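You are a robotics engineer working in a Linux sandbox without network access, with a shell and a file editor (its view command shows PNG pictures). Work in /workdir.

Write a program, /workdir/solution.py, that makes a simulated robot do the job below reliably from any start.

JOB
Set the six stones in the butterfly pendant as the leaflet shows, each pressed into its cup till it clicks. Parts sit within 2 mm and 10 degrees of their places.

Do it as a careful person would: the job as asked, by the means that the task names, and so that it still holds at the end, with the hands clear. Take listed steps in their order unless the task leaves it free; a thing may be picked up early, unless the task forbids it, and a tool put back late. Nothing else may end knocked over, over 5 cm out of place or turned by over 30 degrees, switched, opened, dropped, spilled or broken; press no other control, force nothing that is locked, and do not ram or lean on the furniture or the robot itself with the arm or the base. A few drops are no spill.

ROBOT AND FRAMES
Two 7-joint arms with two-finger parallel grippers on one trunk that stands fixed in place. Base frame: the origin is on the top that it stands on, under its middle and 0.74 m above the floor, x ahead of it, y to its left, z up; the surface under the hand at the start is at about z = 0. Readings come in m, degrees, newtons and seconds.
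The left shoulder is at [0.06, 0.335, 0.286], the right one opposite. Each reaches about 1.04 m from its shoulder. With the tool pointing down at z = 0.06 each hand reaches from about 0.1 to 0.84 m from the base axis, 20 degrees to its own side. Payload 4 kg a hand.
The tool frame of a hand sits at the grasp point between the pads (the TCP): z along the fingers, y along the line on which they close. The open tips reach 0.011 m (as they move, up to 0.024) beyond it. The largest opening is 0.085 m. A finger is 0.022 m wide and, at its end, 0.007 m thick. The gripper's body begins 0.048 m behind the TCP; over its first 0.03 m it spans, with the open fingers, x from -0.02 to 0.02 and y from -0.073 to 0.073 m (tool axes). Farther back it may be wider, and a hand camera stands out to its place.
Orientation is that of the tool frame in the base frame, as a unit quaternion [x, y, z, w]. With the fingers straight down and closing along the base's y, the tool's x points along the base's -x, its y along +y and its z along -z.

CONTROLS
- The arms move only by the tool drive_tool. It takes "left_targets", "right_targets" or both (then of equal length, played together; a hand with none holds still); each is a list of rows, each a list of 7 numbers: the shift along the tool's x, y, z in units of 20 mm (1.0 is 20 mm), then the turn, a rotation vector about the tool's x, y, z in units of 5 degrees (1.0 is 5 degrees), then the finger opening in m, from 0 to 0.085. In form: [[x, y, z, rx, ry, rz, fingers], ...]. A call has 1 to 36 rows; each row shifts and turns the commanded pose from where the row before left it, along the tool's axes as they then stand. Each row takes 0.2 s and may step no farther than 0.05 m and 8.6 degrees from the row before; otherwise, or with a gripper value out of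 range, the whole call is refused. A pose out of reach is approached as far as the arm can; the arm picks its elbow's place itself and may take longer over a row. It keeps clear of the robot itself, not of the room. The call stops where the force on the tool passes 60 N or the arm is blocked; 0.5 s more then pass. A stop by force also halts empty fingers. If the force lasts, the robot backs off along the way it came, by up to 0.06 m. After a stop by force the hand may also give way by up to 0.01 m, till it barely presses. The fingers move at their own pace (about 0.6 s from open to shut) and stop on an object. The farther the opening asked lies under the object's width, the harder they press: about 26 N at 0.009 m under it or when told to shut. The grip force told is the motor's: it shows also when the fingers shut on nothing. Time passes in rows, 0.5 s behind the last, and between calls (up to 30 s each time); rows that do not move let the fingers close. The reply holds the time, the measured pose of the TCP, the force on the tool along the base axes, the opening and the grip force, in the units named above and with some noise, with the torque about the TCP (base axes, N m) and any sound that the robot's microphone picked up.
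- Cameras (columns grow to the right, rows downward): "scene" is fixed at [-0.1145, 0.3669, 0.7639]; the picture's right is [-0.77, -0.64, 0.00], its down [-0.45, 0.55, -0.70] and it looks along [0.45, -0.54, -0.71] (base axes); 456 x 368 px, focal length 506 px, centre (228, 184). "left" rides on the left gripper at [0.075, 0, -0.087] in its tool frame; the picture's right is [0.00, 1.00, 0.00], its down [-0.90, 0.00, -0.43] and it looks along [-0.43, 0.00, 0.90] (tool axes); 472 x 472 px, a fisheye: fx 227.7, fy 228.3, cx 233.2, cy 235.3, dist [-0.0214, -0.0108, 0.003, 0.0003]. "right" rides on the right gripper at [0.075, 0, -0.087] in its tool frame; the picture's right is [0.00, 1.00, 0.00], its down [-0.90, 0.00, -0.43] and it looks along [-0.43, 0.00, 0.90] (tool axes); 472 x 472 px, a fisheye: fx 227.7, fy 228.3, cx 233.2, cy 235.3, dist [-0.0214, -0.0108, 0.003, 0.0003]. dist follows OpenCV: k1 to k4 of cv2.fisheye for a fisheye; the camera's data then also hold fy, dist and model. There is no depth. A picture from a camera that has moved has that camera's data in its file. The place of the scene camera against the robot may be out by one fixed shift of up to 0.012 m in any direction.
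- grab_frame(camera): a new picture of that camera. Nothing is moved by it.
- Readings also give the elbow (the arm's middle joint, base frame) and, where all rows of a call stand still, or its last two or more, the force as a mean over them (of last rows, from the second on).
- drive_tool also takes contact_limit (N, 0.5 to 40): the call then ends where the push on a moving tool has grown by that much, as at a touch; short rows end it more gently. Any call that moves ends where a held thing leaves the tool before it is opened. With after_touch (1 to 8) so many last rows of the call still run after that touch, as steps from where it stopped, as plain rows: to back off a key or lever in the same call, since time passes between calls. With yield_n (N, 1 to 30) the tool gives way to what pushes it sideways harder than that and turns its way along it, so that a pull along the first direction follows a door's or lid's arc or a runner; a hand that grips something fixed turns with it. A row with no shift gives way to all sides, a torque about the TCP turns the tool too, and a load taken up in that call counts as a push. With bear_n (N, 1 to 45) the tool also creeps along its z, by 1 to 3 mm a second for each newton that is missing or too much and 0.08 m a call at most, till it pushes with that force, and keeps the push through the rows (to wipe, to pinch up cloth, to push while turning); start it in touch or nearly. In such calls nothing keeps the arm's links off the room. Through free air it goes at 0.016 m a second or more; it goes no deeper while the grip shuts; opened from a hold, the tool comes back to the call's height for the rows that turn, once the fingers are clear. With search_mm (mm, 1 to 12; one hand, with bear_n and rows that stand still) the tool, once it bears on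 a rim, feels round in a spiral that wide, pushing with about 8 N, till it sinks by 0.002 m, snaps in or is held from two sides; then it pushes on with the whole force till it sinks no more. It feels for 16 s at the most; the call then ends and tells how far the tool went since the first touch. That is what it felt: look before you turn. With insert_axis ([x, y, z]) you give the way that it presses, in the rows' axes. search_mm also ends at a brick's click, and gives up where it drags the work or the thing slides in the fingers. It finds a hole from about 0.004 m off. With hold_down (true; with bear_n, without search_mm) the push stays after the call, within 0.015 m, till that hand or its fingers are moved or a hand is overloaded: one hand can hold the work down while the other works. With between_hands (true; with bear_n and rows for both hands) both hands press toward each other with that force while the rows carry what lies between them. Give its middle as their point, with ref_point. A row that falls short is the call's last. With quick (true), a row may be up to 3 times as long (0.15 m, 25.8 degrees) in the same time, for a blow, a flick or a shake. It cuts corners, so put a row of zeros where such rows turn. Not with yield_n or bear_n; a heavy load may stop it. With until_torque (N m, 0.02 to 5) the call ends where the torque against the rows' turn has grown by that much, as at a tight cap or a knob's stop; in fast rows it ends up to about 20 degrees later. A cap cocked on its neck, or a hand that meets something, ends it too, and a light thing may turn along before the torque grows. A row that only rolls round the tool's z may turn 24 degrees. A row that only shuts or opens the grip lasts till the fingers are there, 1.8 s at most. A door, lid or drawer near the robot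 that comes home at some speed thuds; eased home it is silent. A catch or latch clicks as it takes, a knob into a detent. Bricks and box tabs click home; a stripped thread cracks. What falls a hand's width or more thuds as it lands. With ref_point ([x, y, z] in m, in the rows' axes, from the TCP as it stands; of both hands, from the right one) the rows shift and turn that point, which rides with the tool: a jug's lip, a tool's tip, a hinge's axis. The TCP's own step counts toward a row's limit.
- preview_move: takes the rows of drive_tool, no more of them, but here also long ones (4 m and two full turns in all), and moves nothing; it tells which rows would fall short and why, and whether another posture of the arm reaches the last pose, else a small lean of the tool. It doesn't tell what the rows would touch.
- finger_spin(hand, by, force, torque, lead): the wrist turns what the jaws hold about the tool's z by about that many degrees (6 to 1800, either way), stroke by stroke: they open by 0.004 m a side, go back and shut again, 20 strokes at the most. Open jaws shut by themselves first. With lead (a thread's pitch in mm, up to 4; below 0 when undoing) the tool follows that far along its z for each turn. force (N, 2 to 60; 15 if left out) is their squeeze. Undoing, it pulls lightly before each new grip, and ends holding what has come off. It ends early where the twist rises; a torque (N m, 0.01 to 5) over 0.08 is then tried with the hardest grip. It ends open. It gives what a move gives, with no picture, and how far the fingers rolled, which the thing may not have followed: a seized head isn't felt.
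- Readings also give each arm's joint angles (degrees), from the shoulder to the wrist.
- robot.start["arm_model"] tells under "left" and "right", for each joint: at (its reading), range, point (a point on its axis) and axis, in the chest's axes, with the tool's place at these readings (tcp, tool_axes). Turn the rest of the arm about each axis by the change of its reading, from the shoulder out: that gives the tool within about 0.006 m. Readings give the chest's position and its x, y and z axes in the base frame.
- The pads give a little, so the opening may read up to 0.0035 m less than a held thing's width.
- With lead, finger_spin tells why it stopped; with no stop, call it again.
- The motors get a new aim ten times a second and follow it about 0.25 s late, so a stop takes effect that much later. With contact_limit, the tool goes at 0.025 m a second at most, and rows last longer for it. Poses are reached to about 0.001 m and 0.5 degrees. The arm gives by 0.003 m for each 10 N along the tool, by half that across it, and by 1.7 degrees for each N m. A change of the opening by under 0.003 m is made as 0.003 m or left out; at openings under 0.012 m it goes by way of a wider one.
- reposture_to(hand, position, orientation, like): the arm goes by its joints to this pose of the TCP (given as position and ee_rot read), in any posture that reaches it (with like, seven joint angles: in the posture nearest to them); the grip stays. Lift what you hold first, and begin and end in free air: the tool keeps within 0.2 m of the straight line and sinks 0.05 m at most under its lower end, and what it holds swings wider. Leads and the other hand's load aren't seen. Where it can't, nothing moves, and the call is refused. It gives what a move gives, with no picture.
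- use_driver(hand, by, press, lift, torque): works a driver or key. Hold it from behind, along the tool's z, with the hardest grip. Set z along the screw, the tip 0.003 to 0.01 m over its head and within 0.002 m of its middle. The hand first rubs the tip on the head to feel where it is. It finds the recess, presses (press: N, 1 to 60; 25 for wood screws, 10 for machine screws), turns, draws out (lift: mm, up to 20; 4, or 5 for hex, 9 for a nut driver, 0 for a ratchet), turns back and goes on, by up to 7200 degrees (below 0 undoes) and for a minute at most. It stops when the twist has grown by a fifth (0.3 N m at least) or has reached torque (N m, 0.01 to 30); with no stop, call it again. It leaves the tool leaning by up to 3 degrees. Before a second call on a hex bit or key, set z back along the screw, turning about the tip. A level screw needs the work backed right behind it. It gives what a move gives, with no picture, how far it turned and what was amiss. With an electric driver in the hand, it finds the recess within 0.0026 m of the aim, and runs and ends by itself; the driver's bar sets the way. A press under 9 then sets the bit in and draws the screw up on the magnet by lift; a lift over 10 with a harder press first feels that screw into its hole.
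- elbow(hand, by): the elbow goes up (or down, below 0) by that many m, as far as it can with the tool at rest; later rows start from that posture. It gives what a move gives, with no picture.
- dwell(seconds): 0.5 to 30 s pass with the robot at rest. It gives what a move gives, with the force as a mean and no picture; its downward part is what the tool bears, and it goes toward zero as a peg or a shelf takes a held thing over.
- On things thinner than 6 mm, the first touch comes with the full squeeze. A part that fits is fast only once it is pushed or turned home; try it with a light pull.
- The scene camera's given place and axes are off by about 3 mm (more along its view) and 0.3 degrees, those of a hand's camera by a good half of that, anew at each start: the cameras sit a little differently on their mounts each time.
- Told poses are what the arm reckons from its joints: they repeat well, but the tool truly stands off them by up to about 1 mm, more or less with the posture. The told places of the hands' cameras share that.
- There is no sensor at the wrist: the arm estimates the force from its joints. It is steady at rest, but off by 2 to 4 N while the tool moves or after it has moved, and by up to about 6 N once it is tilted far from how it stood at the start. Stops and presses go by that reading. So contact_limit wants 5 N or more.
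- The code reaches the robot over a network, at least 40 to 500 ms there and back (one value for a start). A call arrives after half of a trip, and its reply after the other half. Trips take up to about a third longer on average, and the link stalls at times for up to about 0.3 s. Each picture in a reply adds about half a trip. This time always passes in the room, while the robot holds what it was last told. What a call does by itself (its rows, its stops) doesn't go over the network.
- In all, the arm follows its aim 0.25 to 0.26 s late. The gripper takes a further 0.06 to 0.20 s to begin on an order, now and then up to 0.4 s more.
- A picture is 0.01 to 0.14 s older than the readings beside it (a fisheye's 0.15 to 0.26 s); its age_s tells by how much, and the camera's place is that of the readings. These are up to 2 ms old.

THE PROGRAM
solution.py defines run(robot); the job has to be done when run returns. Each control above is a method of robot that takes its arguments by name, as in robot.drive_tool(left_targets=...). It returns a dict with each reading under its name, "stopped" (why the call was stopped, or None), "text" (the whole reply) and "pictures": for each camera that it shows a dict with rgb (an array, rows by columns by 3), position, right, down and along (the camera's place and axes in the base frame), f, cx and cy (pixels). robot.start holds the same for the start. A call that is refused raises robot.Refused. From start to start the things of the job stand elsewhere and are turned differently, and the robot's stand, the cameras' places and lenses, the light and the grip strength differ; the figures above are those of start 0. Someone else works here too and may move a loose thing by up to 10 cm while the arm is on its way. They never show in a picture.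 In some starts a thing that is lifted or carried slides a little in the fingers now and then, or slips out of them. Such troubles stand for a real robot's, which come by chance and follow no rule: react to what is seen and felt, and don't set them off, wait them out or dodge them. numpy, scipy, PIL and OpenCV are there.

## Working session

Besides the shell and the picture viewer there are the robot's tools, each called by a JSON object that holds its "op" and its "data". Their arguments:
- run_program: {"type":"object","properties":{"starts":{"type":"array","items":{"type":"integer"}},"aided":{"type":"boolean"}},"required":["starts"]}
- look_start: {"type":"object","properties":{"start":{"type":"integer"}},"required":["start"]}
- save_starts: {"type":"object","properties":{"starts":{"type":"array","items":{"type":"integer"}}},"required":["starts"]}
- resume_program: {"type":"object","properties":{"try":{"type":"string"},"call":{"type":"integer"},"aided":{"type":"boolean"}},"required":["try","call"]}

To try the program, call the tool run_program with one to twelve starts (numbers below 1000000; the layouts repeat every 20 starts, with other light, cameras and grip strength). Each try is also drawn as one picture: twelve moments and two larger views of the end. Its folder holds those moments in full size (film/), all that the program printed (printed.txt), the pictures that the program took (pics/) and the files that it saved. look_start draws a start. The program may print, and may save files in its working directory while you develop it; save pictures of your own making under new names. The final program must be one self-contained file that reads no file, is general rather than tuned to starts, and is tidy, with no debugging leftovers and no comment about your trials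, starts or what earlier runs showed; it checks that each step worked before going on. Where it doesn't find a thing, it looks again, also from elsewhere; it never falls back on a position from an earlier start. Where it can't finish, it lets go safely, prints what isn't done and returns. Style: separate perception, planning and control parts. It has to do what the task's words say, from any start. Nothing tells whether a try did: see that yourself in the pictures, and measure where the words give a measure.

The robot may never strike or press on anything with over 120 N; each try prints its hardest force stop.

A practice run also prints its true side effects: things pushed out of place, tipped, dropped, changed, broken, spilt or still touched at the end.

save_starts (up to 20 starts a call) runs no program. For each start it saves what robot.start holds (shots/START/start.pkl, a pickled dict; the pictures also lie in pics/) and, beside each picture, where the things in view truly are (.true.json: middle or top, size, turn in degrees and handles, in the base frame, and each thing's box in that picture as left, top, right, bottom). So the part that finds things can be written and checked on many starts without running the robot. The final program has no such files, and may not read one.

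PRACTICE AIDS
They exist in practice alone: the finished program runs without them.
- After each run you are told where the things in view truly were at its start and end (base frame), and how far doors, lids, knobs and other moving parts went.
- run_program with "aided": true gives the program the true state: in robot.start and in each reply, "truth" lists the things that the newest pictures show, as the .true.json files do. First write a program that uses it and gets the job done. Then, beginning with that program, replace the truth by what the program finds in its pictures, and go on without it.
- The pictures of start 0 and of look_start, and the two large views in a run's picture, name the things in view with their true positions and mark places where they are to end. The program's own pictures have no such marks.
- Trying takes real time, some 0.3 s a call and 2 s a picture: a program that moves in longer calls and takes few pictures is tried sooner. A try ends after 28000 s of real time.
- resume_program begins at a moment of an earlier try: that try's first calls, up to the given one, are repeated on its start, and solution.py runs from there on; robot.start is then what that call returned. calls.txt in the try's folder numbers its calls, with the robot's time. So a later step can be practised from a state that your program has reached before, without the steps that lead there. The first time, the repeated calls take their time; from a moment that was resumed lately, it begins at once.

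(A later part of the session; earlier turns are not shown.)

```bash
cd /workdir && grep -B7 -A1 'SETBACK' runs/011_start4/log.txt | cut -c1-300; grep -h '^enter\|^press\|^hover\|^pendant' runs/011_start4/log.txt | cut -c1-160; grep '^truth' runs/011_start3/log.txt | head -3 | cut -c1-300
```

```text
  t258 drive r p[364.4, 260.5, 52.3] w85.3 g0 F[-0.6, 0.8, -0.2] j[80, 55, 16, 76, 12, 38, 114] ez0.53
  snap 25 examinepink
spotted [('pink', [305.1, 312.4, 9.7], 53)] [('pink', [0.307, 0.313, 0.008], 0.88, 'pink', 0.6)]
truth [('purp', [0.325, 0.086, 0.036], 0), ('crea', [0.351, 0.086, 0.036], 0), ('teal', [0.438, 0.19, 0.012], 39), ('teal', [0.44, 0.236, 0.011], 35), ('pink', [0.305, 0.313, 0.01], 54), ('pink', [0.195, -0.121, 0.006], 0)]
== take t=260
take pink r at [305.1, 312.4, 9.7] tilt 53 yaw/pitch [269.0, 0.0] put 44 along -7.5 skew 0 cost 10.7
  t263 drive r p[364.0, 260.8, 51.8] w23.5 g0 F[-2.3, -0.1, -0.2] j[81, 55, 16, 75, 12, 38, 113] ez0.53
SETBACK take the right hand found no way to the pink stone
== survey t=263
pendant [-0.0, 0.0, 0.0] 0.0 match 0.4 block [335.0, 84.9, 0.0] -0.01
hover refit purple all 185 [-0.3, 0.1, 0.0] single 232 [-1.2, 0.1, 0.0]
enter purple w12.0 [[0.1, -0.3, 0.4]] True
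press [5.2, 6.8, 8.3, 12.2, 13.9, 16.7, 1.9] 1
pendant [0.1, 0.5, 0.0] -0.4 match 0.37 block [335.1, 85.1, 0.0] -0.04
hover refit pearl all 114 [0.0, 0.1, -0.0] single 142 [0.1, 0.6, -0.0]
enter pearl w12.0 [[0.2, -0.2, 0.2]] True
press [5.4, 6.9, 10.8, 12.1, 14.0, 16.5, 4.4] 1
pendant [0.4, 0.6, 0.0] 0.0 match 0.36 block [335.0, 84.9, 0.0] -0.04
pendant [0.4, 0.5, 0.0] -0.1 match 0.37 block [335.0, 84.8, 0.0] -0.01
hover refit pink all 165 [0.0, 0.0, 0.0] single 144 [0.0, 0.2, 0.0]
hover refit pink all 202 [-0.3, -0.0, -0.0] single 248 [-1.0, -0.3, -0.0]
enter pink w18.1 [[0.5, 0.2, 0.4]] True
press [5.4, 7.2, 8.8, 12.1, 13.9, 17.6, 17.2, 2.0] 1
pendant [-0.3, 0.3, 0.0] -2.1 match 0.35 block [335.0, 85.0, 0.0] -0.09
hover refit pink all 196 [0.0, 0.2, 0.0] single 223 [-0.4, 0.8, 0.0]
enter pink w17.6 [[0.7, 0.3, 1.0]] True
press [4.7, 6.8, 8.1, 11.9, 14.1, 16.9, 0.7] 1
pendant [0.0, 0.7, 0.0] -1.9 match 0.4 block [335.1, 85.0, 0.0] -0.05
hover refit teal all 287 [-0.0, -0.0, 0.0] single 247 [-0.2, -0.2, -0.0]
hover refit teal all 387 [-0.1, 0.1, 0.0] single 429 [-0.3, 0.2, -0.0]
enter teal w23.9 [[0.4, -0.2, 0.4]] True
press [9.0, 10.8, 14.5, 16.1, 19.5, 2.1] 0
press [2.6, 4.2, 8.2, 9.3, 12.1, 15.3, 16.5, 20.0, 2.4] 1
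pendant [0.1, 0.8, 0.0] -2.1 match 0.33 block [335.3, 85.3, 0.0] -0.02
hover refit teal all 275 [-0.0, -0.2, -0.0] single 266 [-0.3, -0.6, -0.0]
hover refit teal all 396 [-0.2, 0.1, 0.0] single 436 [-1.2, 0.5, 0.0]
enter teal w23.5 [[-0.4, 0.1, -0.1]] True
press [6.6, 10.5, 12.4, 16.3, 18.3, 0.8] 0
press [4.5, 6.9, 10.7, 12.7, 14.5, 18.5, 19.7, 1.8] 1
pendant [0.0, 1.2, 0.0] -2.0 match 0.51 block [335.4, 85.5, 0.0] -0.05
truth [('purp', [0.329, -0.182, 0.017], 0), ('crea', [0.202, -0.076, 0.017], 0), ('teal', [0.353, -0.104, 0.017], 0), ('teal', [0.344, 0.077, 0.017], 0), ('pink', [0.211, 0.134, 0.017], 0), ('pink', [0.247, -0.222, 0.017], 0)]
truth [('purp', [0.293, -0.099, 0.017], 0), ('crea', [0.202, -0.076, 0.017], 0), ('teal', [0.353, -0.104, 0.017], 0), ('teal', [0.344, 0.077, 0.017], 0), ('pink', [0.211, 0.134, 0.017], 0), ('pink', [0.247, -0.222, 0.017], 0)]
truth [('purp', [0.293, -0.099, 0.017], 0), ('crea', [0.202, -0.076, 0.017], 0), ('teal', [0.353, -0.104, 0.017], 0), ('teal', [0.344, 0.077, 0.017], 0), ('pink', [0.211, 0.134, 0.017], 0), ('pink', [0.247, -0.222, 0.017], 0)]
```

```bash
cd /workdir && ls && wc -l src/*.py && cat build.py && cat src/a_model.py
```

```text
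ba.py
ba2.py
base.py
build.py
cal.pkl
cal_left.pkl
cal_right.pkl
chroma.py
crops.py
ex.py
geo.py
lab.py
mont.py
old
pics
runs
shots
snaps.py
solution.py
src
start0
t1.py
t10.py
t11.py
t12.py
t13.py
t2.py
t3.py
t4.py
t5.py
t6.py
t7.py
t8.py
t9.py
v
  295 src/a_model.py
  137 src/b_perc.py
  169 src/b_perc2.py
  149 src/b_perc3.py
  140 src/c_plan0.py
  145 src/c_plan1.py
  190 src/d_ctrl.py
   94 src/dev.py
  266 src/e_job.py
   27 src/x1.py
 1612 total
import sys
s=''.join(open(f'/workdir/src/{f}.py').read() for f in('a_model','b_perc','b_perc2','b_perc3','c_plan0','c_plan1','d_ctrl','e_job'))
for a in sys.argv[1:]: s+=open(f'/workdir/src/{a}.py').read()
open('/workdir/solution.py','w').write(s)
compile(s,'solution.py','exec')
"""Set the six stones in the butterfly pendant, in the leaflet's order, each pressed till it clicks.

Parts: models (what the things and the hand look like), perception (pictures to poses),
planning (poses to moves), control (moves on the robot) and the job that joins them.
Lengths are in metres and angles in degrees, in the base frame unless said otherwise.
"""
from collections import Counter
from contextlib import suppress
from dataclasses import dataclass, field, replace
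from functools import lru_cache
from itertools import product
from operator import attrgetter, itemgetter

import cv2
import numpy as np
from scipy import ndimage, optimize
from scipy.spatial.transform import Rotation

# ======================================================================================
# Models
# ======================================================================================

UP = np.array([0.0, 0.0, 1.0])

BOARD_HALF, BOARD_TOP = np.array([0.100, 0.220]), 0.011
FELT_HALF = np.array([0.094, 0.214])
BLOCK_HALF, BLOCK_TOP = np.array([0.0467, 0.0577]), 0.027
BEVEL = 0.0008                       # the outlines of felt and block lie this far under their tops
BLOCK_AHEAD = 0.005                  # of the board's middle, towards the butterfly's head
RIM_TOP = 0.033                      # of the cups
CUP_FLOOR = 0.0303
CLICK_TRAVEL = 0.001                 # a stone rests this much over the floor till it clicks
LEAFLET_WIDTH, LEAFLET_DEPTH, LEAFLET_HEIGHT, LEAFLET_RUN = 0.42, 0.20, 0.265, 0.125

STONE_HEIGHT, FOOT_HEIGHT, WALL_HEIGHT = 0.011, 0.0045, 0.0085
RADII = {"purple": (0.014, 0.006), "pearl": (0.006, 0.006), "pink": (0.009, 0.009), "teal": (0.012, 0.012)}
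# The leaflet's steps in their order: the stone and its cup (towards the head, to the left).
CUPS = [("purple", (-0.0099, 0.0)), ("pearl", (0.0158, 0.0)),
        ("pink", (-0.0218, 0.0215)), ("pink", (-0.0218, -0.0215)),
        ("teal", (0.0091, 0.0269)), ("teal", (0.0091, -0.0269))]

# From the block: other things may stand this far behind it, up to this height; the arms keep this near sideways.
WORK_SPACE = (0.21, 0.58, 0.10)
# The robot's trunk and arm posts: x, y, radius and height.
POSTS = ((0, 0, 0.025, 1.0), (0, 0, 0.055, 0.13), (0.05, 0, 0.035, 0.13),
         (0.06, 0.33, 0.055, 0.35), (0.06, -0.33, 0.055, 0.35))

SIDE, OTHER = {"left": 1, "right": -1}, {"left": "right", "right": "left"}
UPPER_ARM, FOREARM, WRIST_TO_TCP = 0.4208, 0.3144, 0.3095
CAMERA_MOUNT = np.array([0.075, 0.0, -0.087])
WIDE_OPEN = 0.085
PAD_HALF_WIDTH = 0.011
GRIP_SPARE, RELEASE_SPARE = 0.006, 0.004     # by which the fingers open wider than a stone


def unit(v):
    return v / np.maximum(np.linalg.norm(v, axis=-1, keepdims=True), 1e-12)


def wrapped(angle, period=360.0):
    return (angle + period / 2) % period - period / 2


def heading(v):
    return np.degrees(np.arctan2(v[..., 1], v[..., 0]))


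def about_z(yaw):
    return Rotation.from_euler("z", yaw, degrees=True).as_matrix()


def tool_axes(yaw, pitch):
    """Axes (as columns) of a tool that points down and closes along a level line.

    At yaw 0 the camera is on the robot's side; a positive pitch lifts the camera."""
    yaw, pitch = np.broadcast_arrays(np.radians(yaw), np.radians(pitch))
    cy, sy, cp, sp = np.cos(yaw), np.sin(yaw), np.cos(pitch), np.sin(pitch)
    return np.stack([np.stack([-cy * cp, -sy, -cy * sp], -1),
                     np.stack([-sy * cp, cy, -sy * sp], -1),
                     np.stack([sp, 0 * sp, -cp], -1)], -2)


def pose_axes(pose):
    """Tool poses are arrays [x, y, z, yaw, pitch], single or stacked."""
    return tool_axes(pose[..., 3], pose[..., 4])


def shifted(pose, shift):
    return pose + np.append(shift, [0.0, 0.0])


def tip_reach(opening):
    """How far the finger tips stand beyond the TCP; they swing back as they open."""
    link = 0.05715
    return 0.024 - link + np.sqrt(link ** 2 - (opening / 2 - 0.005) ** 2)


@dataclass
class Place:
    """A level frame on the bench."""
    origin: np.ndarray
    yaw: float

    def to_base(self, local):
        return np.asarray(local) @ about_z(self.yaw).T + self.origin

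    def to_local(self, points):
        return (np.asarray(points) - self.origin) @ about_z(self.yaw)


@dataclass
class Stone:
    """Its axes (columns): the long axis, the short axis, and the way from foot to dome."""
    kind: str
    centre: np.ndarray
    axes: np.ndarray = field(default_factory=lambda: np.eye(3))

    @property
    def tilt(self):
        return np.degrees(np.arccos(np.clip(self.axes[2, 2], -1, 1)))

    @property
    def radii(self):
        return np.array(RADII[self.kind])

    @property
    def oval(self):
        return self.radii[0] != self.radii[1]

    @property
    def base(self):
        return self.centre[2] - resting_height(self.kind, self.axes)

    def seen_from(self, tcp, tool):
        return Stone(self.kind, (self.centre - tcp) @ tool, tool.T @ self.axes)

    def carried_to(self, tcp, tool):
        return Stone(self.kind, tcp + tool @ self.centre, tool @ self.axes)

    def distance(self, points):
        local = (points - self.centre) @ self.axes
        scaled = np.linalg.norm(local[..., :2] / self.radii, axis=-1)
        slope = np.linalg.norm(local[..., :2] / self.radii ** 2, axis=-1) + 1e-9
        return corner_distance(np.stack([(scaled - 1) * (scaled + 1e-6) / slope,
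                                         np.abs(local[..., 2]) - STONE_HEIGHT / 2], -1))


def stone_extent(kind, way):
    """How far a stone reaches from its middle along directions given in its own axes."""
    across, along = np.linalg.norm(way[..., :2] * RADII[kind], axis=-1), way[..., 2]
    dome = (WALL_HEIGHT - STONE_HEIGHT / 2) * along + np.hypot(across, (STONE_HEIGHT - WALL_HEIGHT) * along)
    return np.where(along > 0, dome, across - STONE_HEIGHT / 2 * along)


def resting_height(kind, axes):
    """How high a stone's middle lies over a level surface that it touches."""
    return stone_extent(kind, -axes[..., 2, :])


@lru_cache
def stone_facets(kind, spacing):
    """A stone's surface in small facets: their middles, their normals times their areas, and
    which of them belong to the coloured top and not to the silver foot."""
    long, short = RADII[kind]
    arc = np.linspace(0, np.pi / 2, int(long / spacing) + 3)[1:]
    profile = np.array(
        [(share, 0) for share in np.linspace(0, 1, int(long / spacing) + 2)]
        + [(1, z) for z in np.linspace(0, FOOT_HEIGHT, int(FOOT_HEIGHT / spacing) + 2)[1:]]
        + [(1, z) for z in np.linspace(FOOT_HEIGHT, WALL_HEIGHT, int(FOOT_HEIGHT / spacing) + 2)[1:]]
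        + list(zip(np.cos(arc), WALL_HEIGHT + (STONE_HEIGHT - WALL_HEIGHT) * np.sin(arc))))
    angle = np.linspace(0, 2 * np.pi, int(2 * (long + short) / spacing))
    mesh = np.stack(np.broadcast_arrays(profile[:, :1] * long * np.cos(angle), profile[:, :1] * short * np.sin(angle),
                                        profile[:, 1:] - STONE_HEIGHT / 2), -1)
    middles = ((mesh[1:, 1:] + mesh[1:, :-1] + mesh[:-1, 1:] + mesh[:-1, :-1]) / 4).reshape(-1, 3)
    areas = np.cross(mesh[1:, 1:] - mesh[:-1, :-1], mesh[1:, :-1] - mesh[:-1, 1:]).reshape(-1, 3) / 2
    return middles, areas, middles[:, 2] > FOOT_HEIGHT - STONE_HEIGHT / 2


def corner_distance(beyond):
    """Signed distance to a box, from how far a point lies beyond each pair of its faces."""
    return np.linalg.norm(np.maximum(beyond, 0), axis=-1) + np.minimum(beyond.max(-1), 0)


@dataclass
class Bench:
    """What is known of the things on the bench."""
    block: Place
    leaflet: Place                   # middle of its front foot, x pointing behind it
    play: Place = field(default_factory=lambda: Place(np.zeros(3), 0.0))    # of the pendant on the block
    loose: list = field(default_factory=list)
    filled: list = field(default_factory=list)                              # numbers of cups
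    idle: str = None                                                        # the hand that is parked

    @property
    def board(self):
        return Place(self.block.to_base([-BLOCK_AHEAD, 0, 0]), self.block.yaw)

    @property
    def pendant(self):
        return Place(self.block.to_base(self.play.origin), self.block.yaw + self.play.yaw)

    def stone_in_cup(self, cup):
        kind, place = CUPS[cup]
        return Stone(kind, self.pendant.to_base([*place, CUP_FLOOR + STONE_HEIGHT / 2]), about_z(self.pendant.yaw))

    def seated(self):
        return [self.stone_in_cup(cup) for cup in self.filled]

    def stones(self, but=None):
        return [stone for stone in self.loose if stone is not but] + self.seated()

    def due_cups(self):
        """The open cups of the leaflet's first step that isn't done."""
        cups = [cup for cup in range(len(CUPS)) if cup not in self.filled]
        return [cup for cup in cups if CUPS[cup][0] == CUPS[cups[0]][0]]

    def parking(self, hand):
        return np.array([0.35, self.block.origin[1] + 0.44 * SIDE[hand], 0.24, 60.0 * SIDE[hand], 0])

    def on_block(self, points, margin=0.0):
        return (np.abs(self.block.to_local(points)[..., :2]) < BLOCK_HALF + margin).all(-1)

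    def slabs(self):
        return ((self.board, BOARD_HALF, BOARD_TOP), (self.block, BLOCK_HALF, BLOCK_TOP),
                (self.block, BLOCK_HALF - 0.011, RIM_TOP))

    def floor(self, points):
        """Height of the level surface under these points."""
        height = np.zeros(np.shape(points)[:-1])
        for place, half, top in self.slabs():
            height = np.where((np.abs(place.to_local(points)[..., :2]) < half).all(-1), top, height)
        return height

    def ground_distance(self, points):
        distance = points[..., 2]
        for place, half, top in self.slabs():
            local = place.to_local(points)
            beyond = np.concatenate([np.abs(local[..., :2]) - half, local[..., 2:] - top], -1)
            distance = np.minimum(distance, corner_distance(beyond))
        return distance

    def leaflet_distance(self, points):
        x, y, z = np.moveaxis(self.leaflet.to_local(points), -1, 0)
        face = (z * LEAFLET_RUN - x * LEAFLET_HEIGHT) / np.hypot(LEAFLET_RUN, LEAFLET_HEIGHT)
        profile = np.maximum(np.maximum(face, x - LEAFLET_DEPTH), z - LEAFLET_HEIGHT)
        return corner_distance(np.stack([profile, np.abs(y) - LEAFLET_WIDTH / 2 - 0.01], -1))

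    def tall_distance(self, points):
        """Distance to the leaflet, to the robot's own parts and to the limits of the working space."""
        x, y, z = np.moveaxis(points - self.block.origin, -1, 0)
        distance = np.minimum(self.leaflet_distance(points), WORK_SPACE[1] - np.abs(y))
        distance = np.minimum(distance, corner_distance(np.stack([WORK_SPACE[0] - x, z - WORK_SPACE[2]], -1)))
        for px, py, radius, top in POSTS:
            beyond = np.stack([np.hypot(points[..., 0] - px, points[..., 1] - py) - radius, z - top], -1)
            distance = np.minimum(distance, corner_distance(beyond))
        if self.idle:
            x, y, z = np.moveaxis(points - self.parking(self.idle)[:3], -1, 0)
            distance = np.minimum(distance, corner_distance(np.stack([np.hypot(x, y) - 0.11, -0.02 - z], -1)))
        return distance

    def distance(self, points, but=None):
        """Distance to everything but one stone; tall things count as a little nearer."""
        distance = np.minimum(self.ground_distance(points), self.tall_distance(points) - 0.004)
        for stone in self.stones(but):
            near = np.abs(points - stone.centre).max(-1) < 0.07
            distance[near] = np.minimum(distance[near], stone.distance(points[near]))
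        return distance


@dataclass
class Arm:
    """What the planner knows of an arm: the pose that it is in, and poses that have gone wrong."""
    name: str
    aim: np.ndarray
    shunned: list = field(default_factory=list)


@lru_cache
def hand_spheres(opening):
    """The hand as spheres in the tool frame: their centres and radii."""
    tip, inner = tip_reach(opening), opening / 2
    rows = []
    for side in (-1, 1):
        for x in np.linspace(-PAD_HALF_WIDTH, PAD_HALF_WIDTH, 7):
            rows += [(x, side * y, tip, 0) for y in (inner, inner + 0.007)]
            rows.append((x, side * (inner + 0.014), tip - 0.007, 0))
        for x, back in product((-PAD_HALF_WIDTH, PAD_HALF_WIDTH), (0.004, 0.008, 0.014, 0.022, 0.032)):
            rows += [(x, side * y, tip - back, 0) for y in (inner, inner + 0.007)]
        rows += [(0, side * (inner + 0.012), tip - 0.042, 0.019), (0, side * 0.035, -0.042, 0.021),
                 (0, side * 0.055, -0.055, 0.021), (0, side * 0.025, -0.068, 0.022),
                 (0, side * 0.045, -0.075, 0.022), (0.062, side * 0.03, -0.155, 0.03)]
    rows += [(0, 0, -0.105, 0.034), (0, 0, -0.13, 0.04), (0.08, 0, -0.099, 0.028), (0.05, 0, -0.1, 0.02)]
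    rows += [(0, 0, z, 0.05) for z in (-0.17, -0.22, -0.27, -0.31)]
    rows = np.array(rows)
    return rows[:, :3], rows[:, 3]
```

```bash
cd /workdir && cat src/b_perc.py src/b_perc2.py
```

```text
# ======================================================================================
# Perception
# ======================================================================================

def ramp(value, width):
    """Evidence from -1 to 1 that a value is above zero."""
    return np.clip(value / width, -1, 1)


def climb(score, start, steps, halvings):
    """Pattern search for the highest score; score takes a stack of parameter rows."""
    best, steps = np.array(start, float), np.array(steps, float)
    moves = np.eye(len(best))[steps > 0]
    for _ in range(12 * halvings):
        trials = best + np.concatenate([[0 * best], moves, -moves]) * steps
        scores = score(trials)
        ahead, behind = np.split(scores[1:], 2)
        slope = (ahead - behind) @ moves
        joint = best + np.outer((0.5, 1, 2), slope / max(np.abs(slope).max(), 1e-12)) * steps
        trials, scores = np.concatenate([trials, joint]), np.concatenate([scores, score(joint)])
        best = trials[scores.argmax()]
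        if scores.argmax() == 0:
            steps, halvings = steps / 2, halvings - 1
            if halvings == 0:
                break
    return best, scores.max()


class View:
    """A picture with its camera, and what each pixel looks like."""

    def __init__(self, picture, tcp=None, tool=None, opening=WIDE_OPEN):
        self.lens, self.tcp, self.tool = picture, tcp, tool
        self.eye = np.array(picture["position"], float)
        left, _, right = np.linalg.svd(np.array([picture["right"], picture["down"], picture["along"]], float))
        self.axes = self.told_axes = left @ right
        self.seen = self.open_field(opening)
        self.looks = self.classify(np.asarray(picture["rgb"], np.float32))

    def remount(self, mount):
        """Place a hand's camera by its mount: a place in the tool frame and a small turn."""
        self.eye = self.tcp + self.tool @ mount[:3]
        self.axes = Rotation.from_rotvec(mount[3:]).as_matrix() @ self.told_axes
        return self

    def project(self, points):
        x, y, z = np.moveaxis((points - self.eye).astype(np.float32) @ self.axes.T.astype(np.float32), -1, 0)
        if "dist" in self.lens:
            across = np.sqrt(x * x + y * y) + 1e-9
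            angle = np.arctan2(across, z)
            scale = angle * self.distortion(angle) / across
        else:
            scale = 1 / np.maximum(z, 1e-3)
        return (self.lens["cx"] + self.lens["f"] * scale * x,
                self.lens["cy"] + self.lens.get("fy", self.lens["f"]) * scale * y)

    def rays(self, column, row):
        """Directions of these pixels of a hand's camera, in the camera's axes."""
        x, y = (column - self.lens["cx"]) / self.lens["f"], (row - self.lens["cy"]) / self.lens["fy"]
        angle = radius = np.hypot(x, y) + 1e-9
        for _ in range(8):
            angle = radius / self.distortion(angle)
        return np.stack([np.sin(angle) * x / radius, np.sin(angle) * y / radius, np.cos(angle)], -1)

    def distortion(self, angle):
        k1, k2, k3, k4 = (float(k) for k in self.lens["dist"])
        square = angle * angle
        return 1 + square * (k1 + square * (k2 + square * (k3 + square * k4)))

    def sample(self, name, points):
        """One of the looks at these points of the room; 0 where they are not seen."""
        column, row = (np.reshape(v, (-1, v.shape[-1])).astype(np.float32) for v in self.project(points))
        return cv2.remap(self.looks[name], column, row, cv2.INTER_LINEAR).reshape(points.shape[:-1])

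    def blank_fixtures(self, bench):
        """Blank what the leaflet and the robot hide, and what only looks pale because it is a fixture."""
        height, width = self.seen.shape
        row, column = np.mgrid[1.5:height:4, 1.5:width:4]
        rays = self.rays(column, row) @ self.axes

        def at(level):
            return self.eye + rays * ((level - self.eye[2]) / np.minimum(rays[..., 2:], -0.01))

        hidden = np.any([bench.tall_distance(at(level)) < 0.004 for level in np.arange(0.015, 0.15, 0.02)], axis=0)
        fixture = ((bench.tall_distance(at(0)) < 0.006)
                   | bench.on_block(at(BOARD_TOP), 0.002) | bench.on_block(at(BLOCK_TOP), 0.002))
        for names, blank in ((list(self.looks), hidden), (("pale", "grey", "pure"), fixture)):
            kept = cv2.resize(np.float32(~blank), (width, height))
            self.looks.update({name: self.looks[name] * kept for name in names})
        return self

    def open_field(self, opening):
        """The pixels that show the room: within the lens's circle and past the fingers."""
        seen = np.ones(self.lens["rgb"].shape[:2], np.uint8)
        if self.tool is None:
            return seen
        row, column = np.indices(seen.shape)
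        seen[np.hypot(column - self.lens["cx"], row - self.lens["cy"]) > 1.05 * self.lens["f"]] = 0
        seen[row > self.lens["cy"] + 0.42 * self.lens["f"]] = 0
        tip, inner = tip_reach(opening), opening / 2
        sections = ((0.011, inner, inner + 0.007, tip), (0.011, inner, inner + 0.015, tip - 0.007),
                    (0.012, inner, inner + 0.016, tip - 0.034), (0.02, inner - 0.014, inner + 0.03, tip - 0.045),
                    (0.02, 0.0, inner + 0.04, -0.06))
        for side, pair in product((-1, 1), zip(sections, sections[1:])):
            corners = np.array([(x, side * y, z) for half, near, far, z in pair
                                for x in (-half, half) for y in (near, far)])
            outline = np.stack(self.project(self.tcp + corners @ self.tool.T), -1)
            cv2.fillConvexPoly(seen, cv2.convexHull(outline.round().astype(np.int32)), 0)
        return cv2.erode(seen, np.ones((7, 7), np.uint8))

    def classify(self, rgb):
        """Evidence for each material. Hues are told against the bench's wood, which cancels the cast."""
        red, green, blue = np.moveaxis(np.log(cv2.GaussianBlur(rgb, (0, 0), 0.6) + 4), -1, 0)
        cool, rose = -0.47 * red - 0.41 * green + 0.88 * blue, 0.88 * red - 1.35 * green + 0.47 * blue
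        light = (red + green + blue) / 3
        wood = (self.seen > 0) & (cool < -0.26) & (np.abs(rose) < 0.2) & (light > 4)
        cool -= np.median(cool[wood]) if wood.sum() > 500 else -0.36
        rose -= np.median(rose[wood]) if wood.sum() > 500 else 0.03
        sheen = np.clip(np.where(cool < 0.2, cool, 0) * 400 + 128, 0, 255).astype(np.uint8)
        paler = cool - (cv2.medianBlur(sheen, 61).astype(np.float32) - 128) / 400
        level = cv2.medianBlur((np.clip(light + 0.75 * (cool > 0.48), 0, 6) * 40).astype(np.uint8), 61) / 40
        plain = ramp(0.14 - np.abs(rose), 0.05)
        wood = np.minimum(ramp(0.14 - cool, 0.05), plain)
        felt = np.minimum(ramp(cool - 0.48, 0.08), ramp(0.22 - np.abs(rose), 0.05))
        pure = (ndimage.maximum_filter(wood, 7) < 0.9) | (ndimage.maximum_filter(felt, 7) < 0.9)
        pale = np.minimum(np.minimum(ramp(paler - 0.09, 0.06), ramp(0.48 - cool, 0.08)), plain)
        looks = {"wood": wood, "felt": felt, "pale": np.where(pure, pale, np.minimum(pale, 0)),
                 "teal": ramp(-rose - 0.24, 0.12),
                 "pink": np.minimum(ramp(rose - 0.22, 0.1), ramp(0.85 - cool - 0.85 * rose, 0.08)),
                 "purple": np.minimum(ramp(rose - 0.21, 0.1), ramp(cool - 0.95 * rose, 0.08)),
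                 "tint": ramp(np.abs(rose) - 0.22, 0.1),
                 "grey": ramp(paler - 0.15 * (light - level) - 0.23, 0.06) * (paler > 0.14) * (cool < 0.45) * pure,
                 "rose": rose, "cool": np.where(cool < 0.4, paler, cool), "pure": pure & (plain > -1),
                 "light": light, "warmth": rgb[..., 0] - rgb[..., 2], "seen": 1}
        return {name: (look * self.seen).astype(np.float32) for name, look in looks.items()}


def grid(xs, ys, z=0.0):
    return np.stack(np.broadcast_arrays(np.asarray(xs)[:, None], np.asarray(ys)[None, :], z), -1)


def scattered(half_x, half_y, count, z=0.0):
    """Points strewn evenly over a rectangle, no two of them in one row or column."""
    shares = np.arange(count)[:, None] * [0.7548777, 0.5698403] % 1
    return np.column_stack([(2 * shares - 1) * [half_x, half_y], np.full(count, z)])


def placed(trials, local):
    """Local points as they stand in the room for each trial row of x, y and yaw."""
    turned = local @ np.swapaxes(about_z(trials[:, 2]), -1, -2)
    return turned + (trials * [1, 1, 0])[:, None]


def pooled(views, name, points):
    """The mean of a look over the views that see each point."""
    seen = sum(view.sample("seen", points) for view in views)
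    return sum(view.sample(name, points) for view in views) / np.maximum(seen, 1)


def find_felt(views):
    """A first, rough middle of the board from far pictures, or None."""
    cell = 0.005
    points = grid(np.arange(0.05, 0.7, cell), np.arange(-0.6, 0.6, cell), BOARD_TOP)
    felt = np.max([view.sample("felt", points) for view in views], axis=0) > 0
    labels, count = ndimage.label(ndimage.binary_opening(felt, iterations=2))
    areas = np.bincount(labels.ravel(), minlength=2)[1:] * cell ** 2
    if count == 0 or areas.max() < BOARD_HALF.prod():
        return None
    patch = points[labels == 1 + areas.argmax()]
    return (patch.min(0) + patch.max(0)) / 2 * [1, 1, 0]


def felt_match(views, trials):
    """How well the felt shows where it should for each trial place of the block, from -1 to 1."""
    flat = scattered(0.12, 0.24, 1200, BOARD_TOP)
    on_block = (np.abs(flat[:, :2]) < BLOCK_HALF).all(-1)
    sign = np.where((np.abs(flat[:, :2] + [BLOCK_AHEAD, 0]) < FELT_HALF).all(-1) & ~on_block, 1.0, -1.0)
    flat[on_block, 2] = BLOCK_TOP
    points = placed(trials, flat)
    return pooled(views, "felt", points) @ sign / np.maximum(pooled(views, "seen", points).sum(-1), 600)


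def find_block(views, near):
    """The block's place to a few millimetres, from the felt around it; None if that isn't there."""
    shifts = np.arange(-0.12, 0.121, 0.03)
    trials = np.array(list(product(near[0] + shifts, near[1] + shifts, np.arange(-90, 90, 12))))
    start = trials[felt_match(views, trials).argmax()]
    (x, y, yaw), match = climb(lambda rows: felt_match(views, rows), start, (0.012, 0.012, 4), 5)
    return Place(np.array([x, y, 0]), yaw) if match > 0.7 else None


def find_edges(view, block, span):
    """Points on the block's and the felt's outlines: their rays, and the lines that they belong to.

    A line is a row of its outward normal (x, y), its offset along that, and its height."""
    across = np.linspace(-span, span, 81)
    eye = block.to_local(view.eye)
    found = []
    for (half, height, middle, sign), normal in product(
            ((BLOCK_HALF, BLOCK_TOP - BEVEL, 0.0, -1), (FELT_HALF, BOARD_TOP - BEVEL, -BLOCK_AHEAD, 1)),
            np.array([(1.0, 0, 0), (-1, 0, 0), (0, 1, 0), (0, -1, 0)])):
        tangent = np.cross(UP, normal)
        offset, length = np.abs(normal[:2]) @ half + middle * normal[0], np.abs(tangent[:2]) @ half
        if sign < 0 and eye @ normal > offset - 0.003:
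            continue
        stations = (np.linspace(0.007 - length, length - 0.007, 24)[:, None] * tangent
                    + normal * offset + UP * height + middle * np.abs(tangent * [1, 0, 0]))
        points = block.to_base(stations[:, None] + across[:, None] * normal)
        rise = np.clip(sign * ndimage.gaussian_filter1d(view.sample("warmth", points), 3, order=1), 0, None)
        peak = rise.argmax(1)
        weights = np.clip(rise - 0.4 * rise.max(1, keepdims=True), 0, None) + 1e-9
        weights *= np.abs(np.arange(len(across)) - peak[:, None]) < 20
        edge = stations + normal * (weights @ across / weights.sum(1))[:, None]
        beside = block.to_base(edge[:, None] + np.array([-0.003, 0.003])[:, None] * normal * sign)
        felt = view.sample("felt", beside)
        good = ((view.sample("seen", points).min(1) > 0.99) & (np.abs(peak - 40) < 32)
                & (felt[:, 0] > 0.5) & (felt[:, 1] < -0.5) & (view.sample("tint", beside).max(1) < 0))
        rays = view.rays(*view.project(block.to_base(edge[good])))
        found.append(np.column_stack([rays, np.tile([*normal[:2], offset, height], (len(rays), 1))]))
    return np.concatenate(found)


def fit_block(views, block, mount=None):
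    """Fit the outlines to the views. Given the camera's mount, that is fitted along with them.

    Returns the block's place and the mount, or None if the outlines aren't where they were expected."""
    fitted = np.array([*block.origin[:2], np.radians(block.yaw), 0, 0, *([] if mount is None else mount)])
    expected = np.array([0, 0, *([] if mount is None else [*CAMERA_MOUNT, 0, 0, 0])])
    spread = np.array([0.002, 0.002, 0.002, 0.002, 0.002, 0.004, 0.004, 0.004])[:len(expected)]

    def misses(values):
        place, parts = Place(np.array([*values[:2], 0]), np.degrees(values[2])), []
        for view, found in zip(views, edges):
            if mount is not None:
                view.remount(values[5:])
            rays, (normal, offset, height) = found[:, :3] @ view.axes, (found[:, 3:5], found[:, 5], found[:, 6])
            length = (height - view.eye[2]) / rays[:, 2]
            hit = place.to_local(view.eye + rays * length[:, None])[:, :2]
            bleed = np.where(height > BOARD_TOP, values[3], values[4])
            parts.append((((hit * normal).sum(1) - offset) / length - bleed) / 0.001)
        return np.concatenate([*parts, (values[3:] - expected) / spread])

    for span in (0.008, 0.004, 0.004):
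        edges = [find_edges(view, block, span) for view in views]
        normals = np.concatenate(edges)[:, 3:5]
        if np.abs(normals).sum(0).min() < 10:
            return None
        fitted = optimize.least_squares(misses, fitted, loss="soft_l1", x_scale=0.001).x
        block = Place(np.array([*fitted[:2], 0]), np.degrees(fitted[2]))
        scatter = np.median(np.abs(misses(fitted)))
    fit_block.last = (fitted, scatter, [len(e) for e in edges])
    return (block, None if mount is None else fitted[5:]) if scatter < 2.5 else None


def find_leaflet(views, block):
    """The leaflet's place, from its pale face rising off the wood behind the board."""
    flat = scattered(0.024, 0.27, 700)
    on_face = (flat[:, 0] > 0) & (np.abs(flat[:, 1]) < LEAFLET_WIDTH / 2)
    flat[on_face, 2] = flat[on_face, 0] * LEAFLET_HEIGHT / LEAFLET_RUN
    sign = np.where(on_face, -1.0, np.where(flat[:, 0] > 0, 1.0, 0.5))

    def score(trials):
        points = placed(trials, flat)
        return np.maximum(pooled(views, "wood", points), pooled(views, "felt", points)) @ sign / len(flat)

    x, y, _ = block.origin
    trials = np.array(list(product(x + np.arange(0.08, 0.28, 0.012), y + np.arange(-0.24, 0.25, 0.04),
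                                   np.arange(-30, 31, 5))))
    (x, y, yaw), match = climb(score, trials[score(trials).argmax()], (0.006, 0.02, 2), 4)
    find_leaflet.last = match
    return Place(np.array([x, y, 0]), yaw) if match > 0.25 else None


def fit_pendant(views, block, filled=()):
    """The pendant's place on the block, from the bright ridges of its rims, and how well they show."""
    ridge, outward = [], []
    for kind, cup in CUPS:
        angle = np.linspace(0, 2 * np.pi, int(5000 * sum(RADII[kind])), endpoint=False)
        circle = np.stack([np.cos(angle), np.sin(angle), 0 * angle], -1)
        radii = np.array([*RADII[kind], 1]) + 0.0016
        ridge.append(circle * radii + [*cup, RIM_TOP])
        outward.append(unit(circle / radii))
    ridge, outward = np.concatenate(ridge), np.concatenate(outward)
    shown = []
    for view in views:
        sight = block.to_local(view.eye) - ridge
        higher = ridge + sight / sight[:, 2:] * 0.006
        free = view.sample("seen", block.to_base(ridge)[None])[0] > 0.99
        for kind, cup in (CUPS[step] for step in filled):
            free &= np.linalg.norm((higher[:, :2] - cup) / (np.array(RADII[kind]) + 0.001), axis=1) > 1
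        shown.append(free)

    def score(trials):
        total = 0
        for view, free in zip(views, shown):
            inner, top, outer = (view.sample("light", placed(trials, ridge + outward * way))
                                 for way in (-0.0011, 0, 0.0011))
            total += (np.tanh((top - inner) / 0.25) + np.tanh((top - outer) / 0.25)) @ free
        return total / max(2 * np.sum(shown), 1)

    shifts = np.linspace(-0.0016, 0.0016, 5)
    trials = np.array(list(product(shifts, shifts, np.linspace(-4, 4, 5)))) + [*block.origin[:2], block.yaw]
    (x, y, yaw), match = climb(score, trials[score(trials).argmax()], (0.0004, 0.0004, 1), 4)
    return Place(block.to_local([x, y, 0]), yaw - block.yaw), match
```

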